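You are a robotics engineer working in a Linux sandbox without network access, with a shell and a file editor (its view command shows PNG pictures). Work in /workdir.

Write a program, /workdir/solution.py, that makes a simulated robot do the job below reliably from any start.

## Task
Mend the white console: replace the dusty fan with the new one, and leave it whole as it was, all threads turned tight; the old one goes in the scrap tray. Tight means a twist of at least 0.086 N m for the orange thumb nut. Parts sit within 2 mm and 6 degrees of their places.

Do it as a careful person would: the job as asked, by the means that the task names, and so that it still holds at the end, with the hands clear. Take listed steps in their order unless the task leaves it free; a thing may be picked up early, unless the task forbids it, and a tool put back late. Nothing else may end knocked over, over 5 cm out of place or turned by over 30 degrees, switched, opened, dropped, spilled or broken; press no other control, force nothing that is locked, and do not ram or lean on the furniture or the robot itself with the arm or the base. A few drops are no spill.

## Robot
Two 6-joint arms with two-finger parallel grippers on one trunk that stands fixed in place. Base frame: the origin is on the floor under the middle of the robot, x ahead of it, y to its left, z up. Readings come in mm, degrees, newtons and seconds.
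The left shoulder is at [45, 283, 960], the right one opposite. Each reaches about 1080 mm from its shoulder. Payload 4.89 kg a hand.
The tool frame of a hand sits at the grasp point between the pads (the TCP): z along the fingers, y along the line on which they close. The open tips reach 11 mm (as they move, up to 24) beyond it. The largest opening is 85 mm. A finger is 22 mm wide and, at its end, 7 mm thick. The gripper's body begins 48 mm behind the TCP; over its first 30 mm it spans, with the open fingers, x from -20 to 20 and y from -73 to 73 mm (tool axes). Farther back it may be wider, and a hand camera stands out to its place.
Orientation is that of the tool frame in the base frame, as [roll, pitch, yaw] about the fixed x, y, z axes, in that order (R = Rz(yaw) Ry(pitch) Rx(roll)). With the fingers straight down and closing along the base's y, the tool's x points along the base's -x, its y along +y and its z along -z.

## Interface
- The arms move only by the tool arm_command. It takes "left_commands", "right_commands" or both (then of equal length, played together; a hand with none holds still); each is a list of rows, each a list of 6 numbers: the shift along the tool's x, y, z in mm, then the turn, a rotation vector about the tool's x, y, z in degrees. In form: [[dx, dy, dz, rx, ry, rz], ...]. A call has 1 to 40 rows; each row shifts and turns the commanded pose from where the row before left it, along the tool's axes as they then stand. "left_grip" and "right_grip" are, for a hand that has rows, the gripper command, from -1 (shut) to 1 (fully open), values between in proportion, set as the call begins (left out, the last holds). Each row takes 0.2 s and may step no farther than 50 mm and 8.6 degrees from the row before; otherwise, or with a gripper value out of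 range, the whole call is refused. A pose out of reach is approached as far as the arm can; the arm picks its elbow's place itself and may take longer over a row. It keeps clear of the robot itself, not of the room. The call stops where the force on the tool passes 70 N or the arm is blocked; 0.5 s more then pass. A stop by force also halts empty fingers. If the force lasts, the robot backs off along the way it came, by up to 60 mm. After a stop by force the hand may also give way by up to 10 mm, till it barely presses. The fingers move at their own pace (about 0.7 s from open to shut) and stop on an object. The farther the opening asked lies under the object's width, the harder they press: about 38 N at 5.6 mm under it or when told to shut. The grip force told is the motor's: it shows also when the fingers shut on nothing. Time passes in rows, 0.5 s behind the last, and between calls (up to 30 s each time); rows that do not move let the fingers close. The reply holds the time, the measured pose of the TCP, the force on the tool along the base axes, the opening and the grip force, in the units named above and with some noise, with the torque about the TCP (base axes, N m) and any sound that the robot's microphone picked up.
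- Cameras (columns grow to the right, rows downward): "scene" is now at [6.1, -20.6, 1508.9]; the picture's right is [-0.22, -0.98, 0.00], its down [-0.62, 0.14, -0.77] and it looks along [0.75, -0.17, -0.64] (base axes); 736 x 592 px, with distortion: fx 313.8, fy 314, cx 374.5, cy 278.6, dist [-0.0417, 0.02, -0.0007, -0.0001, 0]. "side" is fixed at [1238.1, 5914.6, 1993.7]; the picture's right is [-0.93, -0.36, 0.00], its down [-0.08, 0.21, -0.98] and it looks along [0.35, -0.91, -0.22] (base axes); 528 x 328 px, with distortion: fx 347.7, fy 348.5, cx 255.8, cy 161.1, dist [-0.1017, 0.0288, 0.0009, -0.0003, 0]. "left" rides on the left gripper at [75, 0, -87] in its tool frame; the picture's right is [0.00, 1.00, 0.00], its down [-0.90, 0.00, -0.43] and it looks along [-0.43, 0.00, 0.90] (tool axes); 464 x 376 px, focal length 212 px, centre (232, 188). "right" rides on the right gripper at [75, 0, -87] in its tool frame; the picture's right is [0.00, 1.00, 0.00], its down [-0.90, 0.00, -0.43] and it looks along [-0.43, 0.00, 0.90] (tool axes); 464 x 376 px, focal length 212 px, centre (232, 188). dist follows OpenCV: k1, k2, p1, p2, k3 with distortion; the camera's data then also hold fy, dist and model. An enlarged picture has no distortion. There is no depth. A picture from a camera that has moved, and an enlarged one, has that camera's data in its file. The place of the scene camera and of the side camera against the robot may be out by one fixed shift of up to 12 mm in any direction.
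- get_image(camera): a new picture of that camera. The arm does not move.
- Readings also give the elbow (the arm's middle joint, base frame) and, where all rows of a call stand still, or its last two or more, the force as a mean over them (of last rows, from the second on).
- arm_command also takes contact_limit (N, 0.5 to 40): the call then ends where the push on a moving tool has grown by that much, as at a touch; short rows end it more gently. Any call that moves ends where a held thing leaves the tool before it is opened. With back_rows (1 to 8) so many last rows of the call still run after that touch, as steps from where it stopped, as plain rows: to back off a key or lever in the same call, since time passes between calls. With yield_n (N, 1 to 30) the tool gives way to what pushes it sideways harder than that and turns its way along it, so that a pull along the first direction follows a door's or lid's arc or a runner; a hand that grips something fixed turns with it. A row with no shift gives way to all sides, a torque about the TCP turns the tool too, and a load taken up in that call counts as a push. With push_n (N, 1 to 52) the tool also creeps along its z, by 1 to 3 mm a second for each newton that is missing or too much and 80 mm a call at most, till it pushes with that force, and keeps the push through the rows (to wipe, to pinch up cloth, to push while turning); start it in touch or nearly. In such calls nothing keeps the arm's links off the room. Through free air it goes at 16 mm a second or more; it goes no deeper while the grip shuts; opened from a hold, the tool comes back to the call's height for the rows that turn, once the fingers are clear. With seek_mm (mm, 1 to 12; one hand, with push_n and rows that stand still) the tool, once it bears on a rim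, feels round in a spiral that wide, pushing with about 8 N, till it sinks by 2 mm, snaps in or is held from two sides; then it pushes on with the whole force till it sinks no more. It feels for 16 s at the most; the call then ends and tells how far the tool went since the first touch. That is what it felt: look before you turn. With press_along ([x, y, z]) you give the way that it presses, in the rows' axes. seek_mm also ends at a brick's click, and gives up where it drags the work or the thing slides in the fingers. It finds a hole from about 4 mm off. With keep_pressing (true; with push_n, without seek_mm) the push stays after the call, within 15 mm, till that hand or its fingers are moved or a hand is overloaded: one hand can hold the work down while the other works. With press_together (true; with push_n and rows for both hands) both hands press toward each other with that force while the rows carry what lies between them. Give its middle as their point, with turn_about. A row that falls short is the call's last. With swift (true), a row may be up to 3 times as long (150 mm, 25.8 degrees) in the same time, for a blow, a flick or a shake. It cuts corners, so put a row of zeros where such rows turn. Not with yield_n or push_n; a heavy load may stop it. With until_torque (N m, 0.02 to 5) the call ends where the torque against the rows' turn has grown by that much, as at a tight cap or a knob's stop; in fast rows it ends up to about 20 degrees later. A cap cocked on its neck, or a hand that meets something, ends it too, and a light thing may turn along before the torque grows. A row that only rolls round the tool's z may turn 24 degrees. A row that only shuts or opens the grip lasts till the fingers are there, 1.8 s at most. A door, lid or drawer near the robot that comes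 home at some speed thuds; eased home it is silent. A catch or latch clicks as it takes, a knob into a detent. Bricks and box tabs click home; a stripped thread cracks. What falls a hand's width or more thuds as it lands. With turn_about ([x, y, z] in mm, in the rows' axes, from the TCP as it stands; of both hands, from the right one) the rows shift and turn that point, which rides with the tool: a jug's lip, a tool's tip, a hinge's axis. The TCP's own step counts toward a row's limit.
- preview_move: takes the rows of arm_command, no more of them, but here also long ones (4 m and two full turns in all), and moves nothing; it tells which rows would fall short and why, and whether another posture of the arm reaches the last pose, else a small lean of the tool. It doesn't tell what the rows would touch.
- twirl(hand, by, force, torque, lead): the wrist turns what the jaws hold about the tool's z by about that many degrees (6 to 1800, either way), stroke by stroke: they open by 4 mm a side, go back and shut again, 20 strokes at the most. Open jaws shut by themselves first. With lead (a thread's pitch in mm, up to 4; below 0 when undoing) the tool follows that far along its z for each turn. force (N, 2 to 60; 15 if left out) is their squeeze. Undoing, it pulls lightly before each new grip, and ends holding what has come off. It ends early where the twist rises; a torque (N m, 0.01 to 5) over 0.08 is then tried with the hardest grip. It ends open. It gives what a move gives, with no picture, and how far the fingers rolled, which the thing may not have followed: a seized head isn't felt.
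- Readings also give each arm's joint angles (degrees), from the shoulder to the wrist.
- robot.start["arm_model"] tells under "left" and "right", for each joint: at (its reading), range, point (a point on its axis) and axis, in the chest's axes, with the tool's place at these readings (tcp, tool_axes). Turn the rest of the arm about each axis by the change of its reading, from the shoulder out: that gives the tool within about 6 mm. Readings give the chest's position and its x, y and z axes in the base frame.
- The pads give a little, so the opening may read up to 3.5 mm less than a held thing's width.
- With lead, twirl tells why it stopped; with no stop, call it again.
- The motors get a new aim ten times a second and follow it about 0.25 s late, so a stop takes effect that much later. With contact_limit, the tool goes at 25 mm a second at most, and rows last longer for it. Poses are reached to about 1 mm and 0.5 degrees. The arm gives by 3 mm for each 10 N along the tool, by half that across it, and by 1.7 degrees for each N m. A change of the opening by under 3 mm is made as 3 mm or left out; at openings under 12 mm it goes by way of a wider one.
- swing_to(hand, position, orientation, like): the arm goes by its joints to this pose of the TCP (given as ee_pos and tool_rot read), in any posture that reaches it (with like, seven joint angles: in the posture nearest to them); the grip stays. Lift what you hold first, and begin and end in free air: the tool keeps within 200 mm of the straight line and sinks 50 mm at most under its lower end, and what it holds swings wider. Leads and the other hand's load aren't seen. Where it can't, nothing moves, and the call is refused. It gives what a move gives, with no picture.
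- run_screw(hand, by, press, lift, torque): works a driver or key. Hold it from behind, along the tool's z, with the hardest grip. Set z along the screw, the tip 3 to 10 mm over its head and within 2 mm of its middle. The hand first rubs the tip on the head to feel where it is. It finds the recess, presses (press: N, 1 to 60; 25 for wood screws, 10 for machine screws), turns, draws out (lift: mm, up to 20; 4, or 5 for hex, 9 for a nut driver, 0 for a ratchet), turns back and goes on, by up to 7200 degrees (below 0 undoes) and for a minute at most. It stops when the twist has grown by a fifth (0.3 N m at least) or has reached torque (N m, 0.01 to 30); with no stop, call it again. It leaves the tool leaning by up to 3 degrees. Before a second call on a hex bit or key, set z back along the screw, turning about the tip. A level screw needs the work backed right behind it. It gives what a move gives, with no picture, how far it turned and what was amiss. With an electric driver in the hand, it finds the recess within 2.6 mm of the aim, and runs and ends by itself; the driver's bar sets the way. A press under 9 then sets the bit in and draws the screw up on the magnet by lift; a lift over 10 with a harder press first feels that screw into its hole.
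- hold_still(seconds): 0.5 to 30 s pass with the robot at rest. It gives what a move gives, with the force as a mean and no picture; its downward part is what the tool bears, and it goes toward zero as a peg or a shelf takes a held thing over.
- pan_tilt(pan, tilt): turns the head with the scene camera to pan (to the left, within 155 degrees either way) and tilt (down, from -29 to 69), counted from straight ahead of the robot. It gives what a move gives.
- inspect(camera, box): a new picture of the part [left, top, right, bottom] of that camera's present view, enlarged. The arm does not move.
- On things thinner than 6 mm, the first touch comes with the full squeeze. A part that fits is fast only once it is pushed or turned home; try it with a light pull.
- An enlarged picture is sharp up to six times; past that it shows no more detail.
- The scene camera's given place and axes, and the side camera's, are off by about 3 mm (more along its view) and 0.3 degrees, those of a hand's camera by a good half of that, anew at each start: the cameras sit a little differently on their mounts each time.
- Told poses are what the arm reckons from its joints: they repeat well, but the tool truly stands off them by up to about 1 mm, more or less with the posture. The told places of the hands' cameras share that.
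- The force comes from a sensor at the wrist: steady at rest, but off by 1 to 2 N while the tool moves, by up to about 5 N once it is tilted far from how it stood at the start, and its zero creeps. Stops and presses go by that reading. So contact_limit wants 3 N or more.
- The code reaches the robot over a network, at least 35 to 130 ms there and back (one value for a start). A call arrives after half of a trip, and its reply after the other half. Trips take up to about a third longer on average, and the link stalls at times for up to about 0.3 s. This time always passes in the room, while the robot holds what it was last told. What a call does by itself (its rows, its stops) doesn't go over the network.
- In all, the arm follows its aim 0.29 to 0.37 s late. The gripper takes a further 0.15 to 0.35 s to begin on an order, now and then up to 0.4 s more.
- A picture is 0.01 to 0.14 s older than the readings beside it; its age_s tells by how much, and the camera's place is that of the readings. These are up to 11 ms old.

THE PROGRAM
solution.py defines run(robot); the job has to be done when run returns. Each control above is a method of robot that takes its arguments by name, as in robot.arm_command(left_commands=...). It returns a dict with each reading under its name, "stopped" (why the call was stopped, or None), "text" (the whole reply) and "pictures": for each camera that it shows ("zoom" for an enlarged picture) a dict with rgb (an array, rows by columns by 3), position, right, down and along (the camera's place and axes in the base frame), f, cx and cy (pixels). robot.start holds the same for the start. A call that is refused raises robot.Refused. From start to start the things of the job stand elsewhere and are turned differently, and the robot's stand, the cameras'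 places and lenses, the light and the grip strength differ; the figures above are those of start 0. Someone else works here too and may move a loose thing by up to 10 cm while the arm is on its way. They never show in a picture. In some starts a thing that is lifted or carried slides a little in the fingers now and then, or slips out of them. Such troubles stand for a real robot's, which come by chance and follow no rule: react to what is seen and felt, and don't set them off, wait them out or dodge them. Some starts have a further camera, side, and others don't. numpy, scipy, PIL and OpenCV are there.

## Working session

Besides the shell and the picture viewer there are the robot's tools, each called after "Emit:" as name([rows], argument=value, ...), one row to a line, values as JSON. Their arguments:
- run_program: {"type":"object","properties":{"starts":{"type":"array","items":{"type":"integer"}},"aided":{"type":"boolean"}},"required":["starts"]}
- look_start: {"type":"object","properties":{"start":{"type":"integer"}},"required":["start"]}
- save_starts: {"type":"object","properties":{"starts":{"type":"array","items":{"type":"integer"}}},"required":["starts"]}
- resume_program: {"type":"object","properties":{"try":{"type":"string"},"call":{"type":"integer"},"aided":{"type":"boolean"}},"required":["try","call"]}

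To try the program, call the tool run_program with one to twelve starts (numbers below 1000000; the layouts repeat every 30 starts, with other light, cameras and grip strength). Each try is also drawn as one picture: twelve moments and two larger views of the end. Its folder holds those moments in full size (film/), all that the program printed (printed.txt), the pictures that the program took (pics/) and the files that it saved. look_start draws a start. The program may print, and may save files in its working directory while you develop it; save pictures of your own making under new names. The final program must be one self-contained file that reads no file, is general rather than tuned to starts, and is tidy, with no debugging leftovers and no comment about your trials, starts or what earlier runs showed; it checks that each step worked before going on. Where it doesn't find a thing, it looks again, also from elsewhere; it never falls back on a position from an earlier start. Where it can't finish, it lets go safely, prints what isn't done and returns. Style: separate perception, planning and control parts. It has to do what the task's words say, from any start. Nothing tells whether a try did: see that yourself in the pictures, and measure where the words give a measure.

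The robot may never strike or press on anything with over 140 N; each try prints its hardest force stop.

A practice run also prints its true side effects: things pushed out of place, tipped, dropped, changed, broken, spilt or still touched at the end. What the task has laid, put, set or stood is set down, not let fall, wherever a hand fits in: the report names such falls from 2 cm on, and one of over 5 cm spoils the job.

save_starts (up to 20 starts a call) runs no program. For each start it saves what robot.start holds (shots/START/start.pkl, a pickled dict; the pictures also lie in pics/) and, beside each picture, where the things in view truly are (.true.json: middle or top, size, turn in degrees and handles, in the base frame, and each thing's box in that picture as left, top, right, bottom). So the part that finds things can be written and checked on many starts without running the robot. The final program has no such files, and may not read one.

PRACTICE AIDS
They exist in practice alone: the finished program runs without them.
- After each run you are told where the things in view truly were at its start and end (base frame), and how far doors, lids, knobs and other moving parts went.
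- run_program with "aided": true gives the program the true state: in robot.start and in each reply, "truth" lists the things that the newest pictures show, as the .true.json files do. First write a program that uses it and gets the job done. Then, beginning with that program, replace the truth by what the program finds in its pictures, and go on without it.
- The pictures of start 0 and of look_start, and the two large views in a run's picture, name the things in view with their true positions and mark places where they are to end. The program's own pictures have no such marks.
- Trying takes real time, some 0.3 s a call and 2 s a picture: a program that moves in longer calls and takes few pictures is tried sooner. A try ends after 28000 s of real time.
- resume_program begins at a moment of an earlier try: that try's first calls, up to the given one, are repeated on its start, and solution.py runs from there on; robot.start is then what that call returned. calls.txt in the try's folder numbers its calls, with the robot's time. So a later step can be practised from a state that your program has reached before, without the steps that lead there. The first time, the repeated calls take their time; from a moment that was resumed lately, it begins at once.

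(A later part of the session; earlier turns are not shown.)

View /workdir/runs/019_start3/film.png

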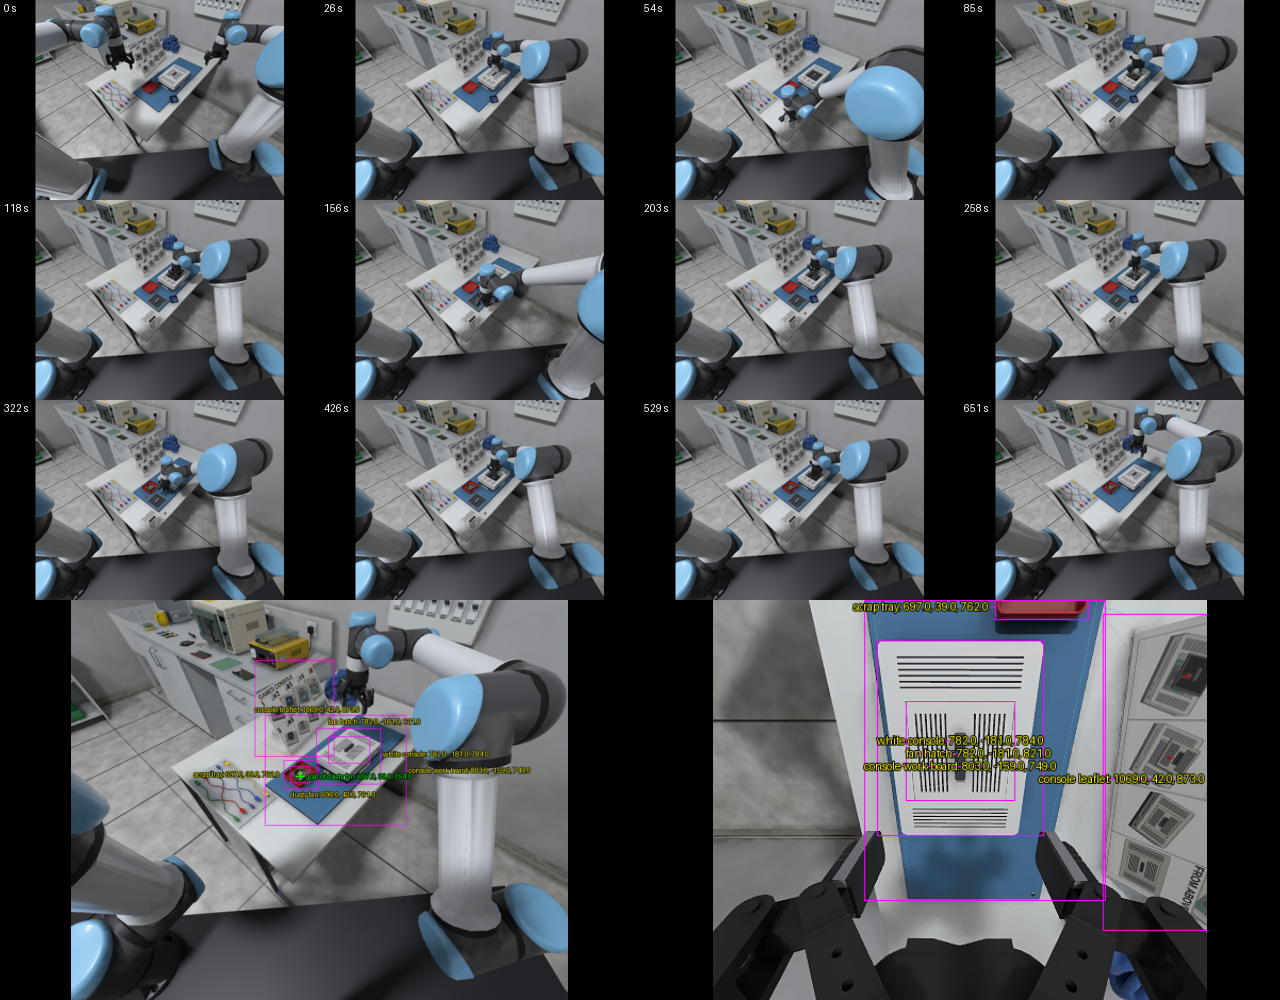

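```bash
cd /workdir && ls && wc -l src/*.py && cat dev/build.sh && cat src/00_head.py src/10_shapes.py
```

```text
__pycache__
dev
pics
runs
shots
solution.py
src
start0
   87 src/00_head.py
  140 src/10_shapes.py
  240 src/20_vision.py
  117 src/30_spot.py
  145 src/40_plan.py
  133 src/50_arm.py
  460 src/60_job.py
 1322 total
#!/bin/sh
cd /workdir
cat src/[0-9]*.py > solution.py
[ "$1" = clean ] || cat dev/debug.py >> solution.py
python3 -m py_compile solution.py && python3 -m pyflakes solution.py 2>/dev/null | head -20
wc -l solution.py
"""Replace the dusty fan of the white console.

From the top down the console holds a hatch, a dust filter, two thumb nuts, a wire guard and the fan,
which sits on two studs. The right hand takes these out one by one, lays them on free spots, puts the
old fan in the scrap tray, and builds the stack up again round the new fan.

Lengths are in mm and angles in degrees. A pose is a 4 x 4 matrix in the base frame.
"""
from copy import copy
from dataclasses import dataclass
from itertools import product

import cv2
import numpy as np
from scipy.spatial.transform import Rotation

UP = np.array([0.0, 0.0, 1.0])


# ======================================================================================================
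# Poses
# ======================================================================================================

def pose(position=(0, 0, 0), yaw=0.0, axes=None):
    result = np.eye(4)
    result[:3, :3] = Rotation.from_euler("z", yaw, degrees=True).as_matrix() if axes is None else axes
    result[:3, 3] = position
    return result


def twist(step):
    """The pose of a shift and a rotation vector, six numbers in all."""
    return pose(step[:3], axes=Rotation.from_rotvec(step[3:], degrees=True).as_matrix())


def untwist(frame):
    return np.r_[frame[:3, 3], Rotation.from_matrix(frame[:3, :3]).as_rotvec(degrees=True)]


def inverse(frame):
    return pose(-frame[:3, :3].T @ frame[:3, 3], axes=frame[:3, :3].T)


def carry(frame, points):
    return np.asarray(points, float) @ frame[:3, :3].T + frame[:3, 3]


def raised(frame, height):
    return pose(frame[:3, 3] + height * UP, axes=frame[:3, :3])


def at_height(frame, z):
    return raised(frame, z - frame[2, 3])


def yaw_of(frame):
    return float(np.degrees(np.arctan2(frame[1, 0], frame[0, 0])))


def tilt_of(frame):
    """How far the frame's z stands from the vertical, up or down."""
    return float(np.degrees(np.arccos(min(1.0, abs(frame[2, 2])))))


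def levelled(frame):
    return pose(frame[:3, 3], yaw_of(frame))


def trued(frame):
    """The pose, levelled if it is tilted by no more than a measurement may be out."""
    return levelled(frame) if tilt_of(frame) < 2 else frame


def apart(a, b):
    """The distance of two poses, seen from above."""
    return float(np.linalg.norm(a[:2, 3] - b[:2, 3]))


def wrap(angle, period=360.0):
    return (angle + period / 2) % period - period / 2


def turned_near(frame, yaw, period):
    """The pose, among those that look alike every period degrees, whose yaw is nearest to the given one."""
    return frame @ pose(yaw=period * round(wrap(yaw - yaw_of(frame)) / period))


# ======================================================================================================
# Perception: what the things look like
# ======================================================================================================
# A shape is a set of points on a thing's edges, one row each: position (3), the normal in the plane of
# the edge (3), a sign (1 if the normal points to the brighter side, -1 to the darker, 0 if unknown) and
# a side (1 if the edge shows only where its normal points toward the camera, -1 only away from it).

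def edge(start, end, z, sign=0, spacing=3.0):
    """A straight edge. Its normal points to the right of the way from start to end."""
    start, end = np.array(start, float), np.array(end, float)
    length = np.linalg.norm(end - start)
    count = max(1, round(length / spacing))
    way = (end - start) / length
    xy = start + np.outer((np.arange(count) + 0.5) / count * length, way)
    return np.c_[xy, np.tile([z, way[1], -way[0], 0.0, sign, 0], (count, 1))]


def box(centre, half, z, sign=0, spacing=3.0, corner=0.0):
    """The four sides of a rectangle, less its corners, with the normals outward."""
    (x, y), (a, b) = centre, half
    c, d = a - corner, b - corner
    return np.vstack([edge((x - c, y - b), (x + c, y - b), z, sign, spacing),
                      edge((x + a, y - d), (x + a, y + d), z, sign, spacing),
                      edge((x + c, y + b), (x - c, y + b), z, sign, spacing),
                      edge((x - a, y + d), (x - a, y - d), z, sign, spacing)])


def circle(centre, radius, z, sign=0, count=24):
    angle = (np.arange(count) + 0.5) * 2 * np.pi / count
    normal = np.c_[np.cos(angle), np.sin(angle)]
    return np.c_[centre + radius * normal, np.full(count, z), normal, np.tile([0, sign, 0], (count, 1))]


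def spun(shape, *angles):
    """Copies of a shape, turned about its z."""
    turns = [pose(yaw=angle) for angle in angles]
    return np.vstack([np.c_[carry(t, shape[:, :3]), carry(t, shape[:, 3:6]), shape[:, 6:]] for t in turns])


def lifted(shape, height):
    return shape + [0, 0, height, 0, 0, 0, 0, 0]


def near_side(shape):
    return shape + [0, 0, 0, 0, 0, 0, 0, 1]


def far_side(shape):
    return shape - [0, 0, 0, 0, 0, 0, 0, 1]


@dataclass(eq=False)
class Kind:
    """A sort of thing. Its frame sits in the middle of its underside."""
    shape: np.ndarray
    half: tuple             # half of its length and of its width
    face: float             # the height of the face that holds most of the shape
    height: float
    period: float           # it looks the same after a turn by this much
    grain: float = 1.0      # the size of a pixel in a search for it
    blur: float = 0.0       # texture finer than this is no edge
    channel: tuple = (0.3, 0.5, 0.2)    # the mix of red, green and blue to which the signs apply
    grip_width: float = 0.0
    grip_floor: float = 0.0             # the height down to which the finger tips may reach
    good: float = 0.7                   # the least quality of a true fit

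    @property
    def radius(self):
        return float(np.hypot(*self.half))

    @property
    def body(self):
        """A box round the thing, with its low and its high corner."""
        return np.array([[(-self.half[0], -self.half[1], 0), (*self.half, self.face)]], float)

    @property
    def corners(self):
        return np.array(list(product(*zip(*self.body[0]))))

    def surround(self, place, margin):
        """The corners of a box that is a margin wider than the thing at this place."""
        return carry(place, self.corners + margin * np.sign(self.corners * [1, 1, 0]))


STUD_PITCH = 25.0           # the studs stand this far from the middle along both of the console's axes
QUARTERS = (0, 90, 180, 270)

CONSOLE_VENTS = spun(np.vstack([box((80 + 6 * i, 0), (1.0, 70), 0, 1, 10, 0.5) for i in range(6)]), 0, 180)
HATCH_VENTS = spun(np.vstack([box((0, 18 + 6 * i), (52, 1.2), 6, 1, 8, 0.7) for i in range(7)]), 0, 180)
HATCH_SHAPE = np.vstack([HATCH_VENTS, far_side(box((0, 0), (29.6, 6.7), 17, 1, 3, 3)),
                         near_side(box((0, 0), (30, 7), 6.5, 1, 3, 3))])
FILTER_SHAPE = np.vstack([box((0, 0), (53.5, 53.5), 6, 1, 5, 2), box((0, 0), (59.5, 59.5), 6, 0, 6, 2),
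                          box((0, 0), (22, 6), 14, -1, 3, 1)])
FAN_SHAPE = np.vstack([box((0, 0), (30, 30), 15, 0, 2.5, 5), circle((0, 0), 27.25, 15, 0, 48),
                       spun(circle((25, 25), 2.5, 15, 1, 10), *QUARTERS), circle((0, 0), 8.5, 14, 0, 24),
                       near_side(box((0, 0), (30, 30), 0, 0, 2.5, 5))])
GUARD_SHAPE = np.vstack([spun(np.vstack([box((25, 25), (6, 6), 2, 0, 1.5, 3), circle((25, 25), 2.5, 2, 0, 10)]),
                              *QUARTERS),
                         spun(np.vstack([edge((12, 1.5), (27, 1.5), 2, 0, 2), edge((12, -1.5), (27, -1.5), 2, 0, 2)]),
                              45, 135, 225, 315),
                         *[circle((0, 0), r + side, 1.85, 0, 20) for r in (15, 21, 27) for side in (-0.6, 0.4)],
                         circle((0, 0), 9, 9.5, 0, 32)])
NUT_SHAPE = np.vstack([circle((0, 0), 8.0, 10, -1, 48), circle((0, 0), 2.2, 10, 1, 16),
                       near_side(circle((0, 0), 7.9, 1.8, -1, 48))])
TRAY_SHAPE = box((0, 0), (57.5, 52.5), 25, -1, 4, 10)

HATCH = Kind(HATCH_SHAPE, (65, 65), 6, 18, 180, grip_width=14, grip_floor=6)
FILTER = Kind(FILTER_SHAPE, (59.5, 59.5), 6, 14, 180, blur=0.7, grip_width=12, grip_floor=6, good=0.55)
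GUARD = Kind(GUARD_SHAPE, (31, 31), 2, 10, 90, grain=0.6, grip_width=18, grip_floor=2.5, good=0.55)
FAN = Kind(FAN_SHAPE, (30, 30), 15, 15, 90, grain=0.8, grip_width=60, grip_floor=3, good=0.55)
NUT = Kind(NUT_SHAPE, (8, 8), 10, 10, 1, grain=0.6, channel=(1.0, -0.4, -0.6), grip_width=16, grip_floor=0.3,
           good=0.55)
TRAY = Kind(TRAY_SHAPE, (57.5, 52.5), 25, 25, 180, grain=1.5, channel=(1.0, -0.6, -0.4), good=0.55)

# The console's frame sits in the middle of its top, with x along its length. Heights count from there.
CONSOLE = Kind(np.vstack([CONSOLE_VENTS, box((0, 0), (65.5, 65.5), 0, 1, 5, 3)]), (125, 90), 0, 0, 180)
CLOSED_CONSOLE = Kind(np.vstack([CONSOLE_VENTS, lifted(HATCH_SHAPE, -6)]), (125, 90), 0, 12, 180)
HATCH_SEAT, FILTER_SEAT, NUT_SEAT, GUARD_SEAT, FAN_SEAT = -6.0, -18.0, -25.0, -27.0, -42.0
STUD_TOP, BOARD_TOP, BENCH_TOP = -17.0, -68.0, -78.0
TRAY_FLOOR = 4.0
WELL_EDGES = np.vstack([box((0, 0), (half, half), z)[:, :3] for half, z in ((65.5, 0), (60, -6), (52, -18))])
CONSOLE_BODY = np.array([[(-128, -93, -68), (128, 93, 1)]], float)


def tip_reach(opening):
    """How far the finger tips stand out beyond the TCP."""
    return float(np.interp(opening, [0, 14, 26, 40, 60, 70, 85], [24.2, 24.4, 23.8, 22.2, 18.8, 16.1, 11.0]))


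def gripper_boxes(opening):
    """The hand as boxes in the tool frame, each with its low and its high corner."""
    inner, tip = opening / 2, tip_reach(opening)
    finger = [[(-11.5, inner, tip - 39), (11.5, inner + 8, tip)],
              [(-8, inner + 6, tip - 50), (8, inner + 15, tip - 14)],
              [(-14, inner + 5, tip - 55), (14, inner + 26, tip - 31)],
              [(-20, min(inner + 2, 30), -75), (20, min(inner + 40, 73), tip - 42)]]
    other = [[(low[0], -high[1], low[2]), (high[0], -low[1], high[2])] for low, high in finger]
    return np.array(finger + other + [[(-30, -42, -150), (30, 42, -62)]], float)
```

```bash
cd /workdir && cat src/60_job.py
```

```text
# ======================================================================================================
# The job
# ======================================================================================================

USUAL_TOP = 818.0           # about the height of the console's top on a work bench: where the search begins
REST = (400.0, 640.0, 1150.0)   # where the left hand waits
TIGHT = 0.12                # N m; the job asks for 0.086 at least
STROKE = 2 * WRIST_STOP
THREAD_LENGTH = 4.0         # a nut takes this far over its seat
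ATTEMPTS = 7


class Job:
    def __init__(self, robot):
        self.robot = robot
        self.arm = Arm(robot, "right")
        self.console = None
        self.ground = Ground()
        self.spots = {}
        blades = circle((0, 0), 12, 12)
        self.hatch = Part("hatch", HATCH, is_grey, box((0, 0), (60, 60), 6), raised(pose(), HATCH_SEAT), 6, 25)
        self.filter = Part("dust filter", FILTER, is_grey, box((0, 0), (40, 40), 6), raised(pose(), FILTER_SEAT), 12)
        self.guard = Part("guard", GUARD, is_grey, circle((0, 0), 4, 10), raised(pose(), GUARD_SEAT), 10)
        self.old_fan = Part("dusty fan", FAN, is_brown, blades, raised(pose(), FAN_SEAT), 25)
        self.new_fan = Part("new fan", FAN, is_blue, blades, raised(pose(), FAN_SEAT), 25)
        self.nuts = [Part(f"{which} nut", NUT, is_orange, circle((0, 0), 5, 10), rim=8, push=5)
                     for which in ("first", "second")]
        self.tray = Part("scrap tray", TRAY, is_red, box((0, 0), (48, 43), 15))
        self.stack = [self.hatch, self.filter, *self.nuts, self.guard]
        self.parts = [self.hatch, self.filter, self.guard, self.old_fan, self.new_fan, *self.nuts, self.tray]
        for part in (*self.stack, self.old_fan):
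            part.seated = True

    def steps(self):
        """The job as a list of what is to be done, the method that does it, and that method's arguments."""
        return [("find the console", self.find_console), ("look over the bench", self.survey),
                *[(f"take out the {part.name}", self.take_out, part) for part in self.stack],
                ("put the dusty fan in the scrap tray", self.scrap),
                *[(f"fit the {part.name}", self.put_in, part) for part in [self.new_fan, *self.stack[::-1]]],
                ("check the work", self.check)]

    @staticmethod
    def attempt(method, *arguments):
        for _ in range(ATTEMPTS):
            try:
                return method(*arguments)
            except Mishap as mishap:
                reason = str(mishap)
                print(f"Setback: {reason}.")
        raise Unfinished(reason)

    # ---- Getting about

    @property
    def top(self):
        return self.console[2, 3]

    def travel(self, target, opening=None):
        self.arm.travel(target, self.top + TRAVEL, opening)

    def hover(self, place, height=TRAVEL):
        """Brings the hand over a place, as near as it reaches, and opens it if it is empty."""
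        tool = self.arm.reach.drawn_in(at_height(levelled(place), self.top + height) @ DOWN)
        self.travel(tool, None if self.arm.load else WIDE_OPEN)

    def things(self, but=None):
        """The kinds and places of the console and of what lies about it."""
        lying = [part for part in self.parts if part.place is not None and not part.seated]
        return [(CONSOLE, self.console)] + [(p.kind, p.place) for p in lying if p not in (but, self.arm.load)]

    def obstacles(self, but=None):
        return np.vstack([carry(self.console, WELL_EDGES), *[outline(*thing) for thing in self.things(but)]])

    # ---- Finding the console

    def console_guesses(self):
        """Places that look like the console, in the first pictures and then in new ones from elsewhere."""
        plane = pose((550, -150, USUAL_TOP))
        pictures = self.robot.start["pictures"]
        other = Arm(self.robot, "left")
        views = [View(pictures["scene"]), self.arm.view_of(pictures["right"]), other.view_of(pictures["left"])]
        other.travel(pose(REST) @ DOWN, REST[2])
        for bearing in (0, 45, -45, 20):
            guesses = sorted((spot_console(view, plane, 650) for view in views), key=lambda guess: -guess[0])
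            yield from (place for likeness, place in guesses if likeness > 0.35)
            station = at_height(pose(self.arm.reach.foot, bearing) @ pose((550, 0, 0)), USUAL_TOP + 220)
            self.arm.travel(station @ DOWN, station[2, 3], WIDE_OPEN)
            views = [self.arm.look(), View(self.robot.get_image(camera="scene")["pictures"]["scene"])]

    def find_console(self):
        for guess in self.console_guesses():
            outward = self.arm.reach.outward(guess)
            self.console = turned_near(guess, np.degrees(np.arctan2(outward[1], outward[0])) - 90, 180)
            self.hover(self.console @ pose((-80, 0, 0)), OVERVIEW)
            view = self.arm.look()
            likeness, place = max((spot_console(view, raised(self.console, height), 60, 2.5)
                                   for height in range(-36, 37, 12)), key=lambda guess: guess[0])
            if likeness > 0.4:
                self.console = turned_near(place, yaw_of(self.console), 180)
                self.arm.balance = white_balance(view, self.console)
                if self.measure_console():
                    return
        raise Unfinished("the console is not to be seen")

    def measure_console(self):
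        """Finds the console's exact pose and the camera's error, by a touch and by pictures from two sides."""
        self.hover(self.console, TRAVEL + 25)
        self.arm.travel(self.console @ pose((-95, 0, TRAVEL)) @ DOWN, self.top + TRAVEL + 25, 14)
        if not self.arm.feel_down_to(self.top):
            return False
        self.console = at_height(self.console, self.arm.tool[2, 3] - tip_reach(self.arm.width))
        views, places = [], []
        for turn in (180, 0):
            self.hover(self.console @ pose(yaw=turn), TRAVEL + 12)
            views.append(self.arm.look())
            guesses = [raised(self.console, height) for height in (-4, -2, 0, 2, 4)]
            found = locate(views[-1], CLOSED_CONSOLE, guesses, 12, 4, FREE, count=2)[0]
            if found.merit < CLOSED_CONSOLE.good:
                return False
            places.append(found.place)
        self.arm.camera_error, self.console = calibrate(views, places, self.top)
        return True

    def sight_console(self, view):
        """Follows the console in the little play that its cradle leaves it."""
        found = locate(view, CONSOLE, [self.console], 2, 1, LYING, count=1)[0]
        if found.merit >= CONSOLE.good:
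            self.console = found.place

    # ---- Finding the other things

    def levels(self, part):
        """The heights on which a part may lie."""
        levels = [BOARD_TOP, BENCH_TOP]
        if part.seat is not None:
            levels += [BOARD_TOP + TRAY_FLOOR, part.seat[2, 3], part.seat[2, 3] + part.rim, 0.0]
        return self.top + np.unique(levels)

    def stations(self):
        return [self.console @ pose((x, y, 0)) for x, y in ((-130, 0), (-390, -50), (260, 0), (-260, 90), (0, -120))]

    def spot(self, view, part):
        """The likely places of a part in a picture taken from high up."""
        below = pose(view.camera[:3, 3] + 90 * view.camera[:3, 2], yaw_of(self.console))
        fits = locate(view, part.kind, [at_height(below, level) for level in self.levels(part)], 260, 180, FREE)
        places = [other.place for other in self.nuts if part.kind is NUT and other is not part]
        known = len(places)
        for found in fits:
            if (found.merit > part.kind.good - 0.2 and part.has_colour(view, found.place)
                    and all(view.pixels_apart(found.place, place) > 8 for place in places)):
                places.append(found.place)
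        return places[known:]

    def survey(self):
        """Finds the new fan, the tray, and spots for the part in the hand and for those that are to come out."""
        wanted = [part for part in self.parts if part is self.arm.load or part.seated and part in self.stack]
        self.ground = Ground()
        for station in self.stations():
            self.hover(station, OVERVIEW)
            view = self.arm.look()
            self.ground.add(view, self.console)
            for part in (self.new_fan, self.tray):
                if part.place is None:
                    part.place = next(iter(self.spot(view, part)), None)
            spots = parking_plan(self.ground, self.console, self.arm.reach, [p.kind for p in wanted], self.things())
            if spots and self.new_fan.place is not None and self.tray.place is not None:
                self.spots.update(zip(wanted, spots))
                return
        raise Unfinished("the new fan, the scrap tray or room for the parts is not to be seen")

    def on_levels(self, part, guess):
        return [at_height(levelled(guess), level) for level in self.levels(part) if abs(level - guess[2, 3]) < 15]

    def examine(self, part, guess):
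        """The exact place of a loose part that lies about at a guess, flat or tilted, or None."""
        self.hover(pose(guess[:3, 3], yaw_of(self.console)) if part is self.tray else guess)
        view = self.arm.look(part.kind.surround(guess, 16))
        tilts = [levelled(guess) @ twist(np.r_[0, 0, 0, 12 * np.cos(way), 12 * np.sin(way), 0])
                 for way in np.arange(8) * np.pi / 4]
        fits = locate(view, part.kind, [*self.on_levels(part, guess), guess, *tilts], 12, 10, TILTED, count=2)
        found = part.best_of(view, sorted(fits, key=lambda f: 0.02 * min(tilt_of(f.place), 4) - f.merit))
        return None if found is None else trued(found.place)

    def examine_nut(self, nut, guess):
        """The same for a nut. It is too small for its size to tell its height, so two pictures must agree on it."""
        views = []
        for shift in (self.arm.mount[0, 3], 0):
            self.hover(guess @ pose((shift, 0, 0)))
            views.append(self.arm.look(NUT.surround(guess, 16)))
        pairs = [[nut.best_of(view, locate(view, NUT, [place], 14, 0, LYING)) for view in views]
                 for place in self.on_levels(nut, guess)]
        gaps = [(apart(first.place, second.place), second.place) for first, second in pairs if first and second]
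        gap, place = min(gaps, key=lambda pair: pair[0], default=(np.inf, None))
        return place if gap < 1.5 else None

    def guesses(self, part):
        """Where a loose part may be: where it last was, and then where it shows from high up."""
        if not part.dropped:
            yield part.place
        for station in [pose(part.place[:3, 3], yaw_of(self.console)), *self.stations()]:
            self.hover(station, OVERVIEW)
            yield from self.spot(self.arm.look(), part)[:2]

    def find(self, part):
        for guess in self.guesses(part):
            guess = best_grasp(part.kind, guess, yaw_of(self.console), self.obstacles(part))
            place = self.examine_nut(part, guess) if part.kind is NUT else self.examine(part, guess)
            if place is not None:
                part.place, part.dropped = place, False
                return
        raise Unfinished(f"the {part.name} is not to be seen")

    def sight_in_console(self, part):
        """Looks for a part in its seat, and tells whether it is there."""
        self.hover(self.console)
        view = self.arm.look()
        self.sight_console(view)
        if part.seat is None:
            self.assign_studs(view)
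        part.place = self.console @ part.seat
        if part.kind.radius < 50:
            view = self.arm.look(part.kind.surround(part.place, 8))
        found = part.best_of(view, locate(view, part.kind, [part.place], 3, 4, LYING if part.kind is NUT else FREE))
        if found is not None:
            part.place = found.place
        return found is not None

    def assign_studs(self, view):
        seats = [pose((x, y, NUT_SEAT)) for x, y in product((-STUD_PITCH, STUD_PITCH), repeat=2)]
        seats = [seat for seat in seats if self.nuts[0].has_colour(view, self.console @ seat)]
        if len(seats) != len(self.nuts):
            raise Mishap("the two thumb nuts are not to be seen")
        for nut, seat in zip(self.nuts, seats):
            nut.seat, nut.place = seat, self.console @ seat

    # ---- Taking and laying down

    def take(self, part):
        """Gets a part into the fingers and lifts it clear, wherever it is."""
        if self.arm.load is part:
            return
        if not (part.seated and self.sight_in_console(part)):
            self.find(part)
            part.seated = apart(part.place, self.console @ part.seat) < 4
        if part.seated and part.kind is NUT:
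            self.unscrew(part)
        else:
            part.place = best_grasp(part.kind, trued(part.place), yaw_of(self.console), self.obstacles(part))
            self.close_on(part)
        if self.arm.feel(-(part.rim + 2 if part.seated else 4), limit=20):
            self.arm.release()
            raise Mishap(f"the {part.name} is stuck")
        part.seated = False
        self.arm.move(self.arm.reach.drawn_in(at_height(self.arm.tool, self.top + TRAVEL), 4))

    def reach_round(self, part, grasp):
        """Brings the open fingers down on both sides of a part."""
        above = grasp @ pose((0, 0, part.kind.grip_floor - part.kind.height - 4))
        self.travel(above, opening_for(part.kind))
        self.arm.settle(above, 0.45 if part.kind is NUT else 1.0)
        if self.arm.advance(np.linalg.norm((grasp - self.arm.tool)[:3, 3]), limit=6):
            if self.arm.tool[2, 3] > grasp[2, 3] + 2.5:
                raise Mishap(f"something is in the way of the fingers at the {part.name}")

    def close_on(self, part):
        grasp = self.arm.reach.leaned(part.place @ grasp_of(part.kind), part.place[:3, 3])
        if grasp is None:
            raise Unfinished(f"the {part.name} is out of reach")
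        self.reach_round(part, grasp)
        self.arm.grip(part)

    def measure_held(self, view=None):
        """Finds how the part sits in the fingers, and tells whether it could be made out."""
        kind = self.arm.load.kind
        if view is None or kind.radius < 50:
            view = self.arm.look(kind.surround(self.arm.tool @ self.arm.held, 8))
        view, guess = view.behind(), view.tool @ self.arm.held
        found = locate(view, kind, [guess], 10, 6, LYING if kind is NUT else HELD)[0]
        if kind is not NUT:
            slid = [guess @ twist(np.r_[0, 0, rise, 0, tilt, 0]) for rise in (-3, 0, 3) for tilt in (-6, 0, 6)]
            other = locate(view, kind, slid, 10, 6, HELD, count=1)[0]
            found = other if other.merit > found.merit + 0.08 else found
        if found.merit >= kind.good:
            self.arm.held = inverse(view.tool) @ turned_near(found.place, yaw_of(guess), kind.period)
        return found.merit >= kind.good

    def set_down(self, tool):
        """Lowers the held part until it stands, about where the tool has this pose, and lets go of it.

        Tells whether it did.
        """
        part = self.arm.load
        self.travel(raised(tool, 30))
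        if not self.arm.feel_down_to(tool[2, 3] - 14) or self.arm.tool[2, 3] > tool[2, 3] + 8:
            return False
        part.place = levelled(self.arm.tool @ self.arm.held)
        self.arm.release(6 if part is self.old_fan else 11)
        self.arm.move(self.arm.reach.drawn_in(raised(self.arm.tool, 30), 2))
        return True

    def lay_aside(self):
        """Lays the held part on its spot."""
        part = self.arm.load
        if part not in self.spots:
            self.survey()
        self.hover(self.spots[part])
        self.measure_held()
        if not self.set_down(self.spots[part] @ inverse(self.arm.held)):
            del self.spots[part]
            raise Mishap(f"the spot for the {part.name} is not free")

    def take_out(self, part):
        self.take(part)
        self.lay_aside()

    def scrap(self):
        self.take(self.old_fan)
        self.find(self.tray)
        self.measure_held()
        tool = pose_in_tray(levelled(self.tray.place), self.arm.held, self.arm.reach, yaw_of(self.console),
                            self.obstacles())
        if tool is None:
            raise Unfinished("the scrap tray is out of reach")
        if not (self.set_down(tool) and self.fan_is_in_tray()):
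            raise Mishap("the dusty fan did not come to lie on the tray's floor")

    def fan_is_in_tray(self):
        self.find(self.tray)
        self.find(self.old_fan)
        corners = carry(inverse(self.tray.place) @ self.old_fan.place, FAN.corners)
        return (np.abs(corners) < (*TRAY.half, TRAY.height)).all()

    # ---- Fitting

    def lower_into_seat(self, part):
        """Lowers the held part into its seat, or a nut onto the beginning of its thread."""
        self.travel(at_height(self.console @ part.seat @ inverse(self.arm.held), self.top + TRAVEL))
        view = self.arm.look()
        if not self.measure_held(view):
            raise Mishap(f"the {part.name} is not to be made out in the fingers")
        self.sight_console(view)
        seat = self.console @ part.seat
        if part.kind is NUT:
            if np.hypot(*self.arm.held[:2, 3]) > 0.9:
                raise Mishap(f"the {part.name} is off the middle of the fingers")
            self.arm.roll_to(-WRIST_STOP)
            seat = seat @ pose(yaw=yaw_of(self.arm.tool @ self.arm.held) - yaw_of(seat))
        stop = THREAD_LENGTH if part.kind is NUT else 0.0
        for offset in spiral(0.6, 1):
            tool = seat @ pose(offset) @ inverse(self.arm.held)
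            self.arm.move(raised(tool, part.rim + 3))
            self.arm.settle(raised(tool, part.rim + 3), 0.4)
            touched = self.arm.feel_down_to(tool[2, 3] + stop - 3 - 0.4 * part.push, part.push)
            if touched and self.arm.tool[2, 3] < tool[2, 3] + stop + 2:
                return
        raise Mishap(f"the {part.name} does not go into its seat")

    def put_in(self, part):
        if self.arm.load:
            self.lay_aside()    # after a setback, begin with a fresh hold
        self.take(part)
        self.lower_into_seat(part)
        if part.kind is NUT:
            self.screw_on(part)
        else:
            self.arm.release()
            part.seated = True
        if not self.sits_right(part):
            raise Mishap(f"the {part.name} does not sit right")

    def sits_right(self, part):
        if not self.sight_in_console(part):
            return False
        seat = turned_near(self.console @ part.seat, yaw_of(part.place), part.kind.period)
        return np.abs(carry(part.place, part.kind.corners) - carry(seat, part.kind.corners)).max() < 2

    # ---- The thumb nuts

    def comes_along(self):
        """Tries the nut in the fingers with a light pull."""
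        before = self.arm.tool[2, 3]
        self.arm.play([[0, 0, -2.5, 0, 0, 0], STILL])
        return self.arm.tool[2, 3] > before + 1.2

    def unscrew(self, nut):
        """Ends with the nut off its thread and in the fingers."""
        stud = self.console @ nut.seat
        self.hover(pose(stud[:3, 3], yaw_of(self.console)))
        self.arm.roll_to(WRIST_STOP)
        grasp = pose(stud[:3, 3], yaw_of(self.arm.tool @ DOWN)) @ grasp_of(NUT)
        self.reach_round(nut, grasp)
        rise = THREAD_PITCH * STROKE / 360
        for stroke in range(1, 15):
            self.arm.play([STILL, *roll_rows(-STROKE, -rise)], opening=0)
            if self.arm.width < NUT.grip_width - 3.5:
                raise Mishap(f"the fingers did not get hold of the {nut.name}")
            pulled = stroke * rise > THREAD_LENGTH - 1
            if pulled and self.comes_along():
                self.arm.load, self.arm.held = nut, inverse(grasp_of(NUT))
                return
            too_high = self.arm.tool[2, 3] + 2.5 * pulled - (grasp[2, 3] + min(stroke * rise, THREAD_LENGTH))
            self.arm.play([STILL, *roll_rows(STROKE, too_high)], opening=NUT.grip_width + 8)
        raise Unfinished(f"the {nut.name} does not come off")

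    def screw_on(self, nut):
        """Turns the nut that rests on its stud down until it is tight, and lets go of it."""
        fall = THREAD_PITCH * STROKE / 360
        end = (self.console @ nut.seat @ grasp_of(NUT))[2, 3]
        self.arm.play([[0, 0, 1, 0, 0, 0]])
        self.arm.load, nut.seated = None, True
        for stroke in range(1, 13):
            ran_free = self.arm.play([STILL, *roll_rows(WRIST_STOP - self.arm.wrist, fall)], opening=0,
                                     until_torque=TIGHT / 2)
            too_high = self.arm.tool[2, 3] - end - max(THREAD_LENGTH - stroke * fall, 0)
            self.arm.play([STILL, *roll_rows(-WRIST_STOP - self.arm.wrist, too_high)], opening=NUT.grip_width + 8)
            if not ran_free and self.tighten():
                if stroke * fall < THREAD_LENGTH - 1.5:
                    raise Mishap(f"the {nut.name} binds on its thread")
                return
        raise Mishap(f"the {nut.name} does not get tight")

    def tighten(self):
        """Turns the nut in small steps, and tells whether the twist rose to what is wanted."""
        self.arm.play([STILL] * 4)
        zero, twists = self.arm.torque, [0.0, 0.0]
        self.arm.play([STILL], opening=0)
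        while min(twists[-2:]) < TIGHT and len(twists) < 30 and (len(twists) < 8 or max(twists) > TIGHT / 3):
            self.arm.play([*roll_rows(3 if twists[-1] > 0.8 * TIGHT else 6), STILL, STILL])
            twists.append(self.arm.torque - zero)
        self.arm.play([STILL], opening=NUT.grip_width + 8)
        return min(twists[-2:]) >= TIGHT

    # ---- The end

    def check(self):
        if self.arm.load is self.old_fan or not self.fan_is_in_tray():
            self.scrap()
        if self.arm.load or not self.sits_right(self.hatch):
            self.put_in(self.hatch)

    def let_go(self):
        """Lays down what the hand may hold, and lifts the hand clear."""
        if self.arm.load:
            self.lay_aside()
        self.arm.move(self.arm.reach.drawn_in(at_height(self.arm.tool, USUAL_TOP + OVERVIEW + 40)))


def run(robot):
    job = Job(robot)
    steps = job.steps()
    try:
        while steps:
            job.attempt(*steps[0][1:])
            del steps[0]
    except (Unfinished, robot.Refused) as trouble:
        print(f"Stopped: {trouble}. Not done: {'; '.join(name for name, *_ in steps)}.")
    try:
        job.attempt(job.let_go)
    except (Unfinished, robot.Refused) as trouble:
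        print(f"The hand is not clear: {trouble}.")
```

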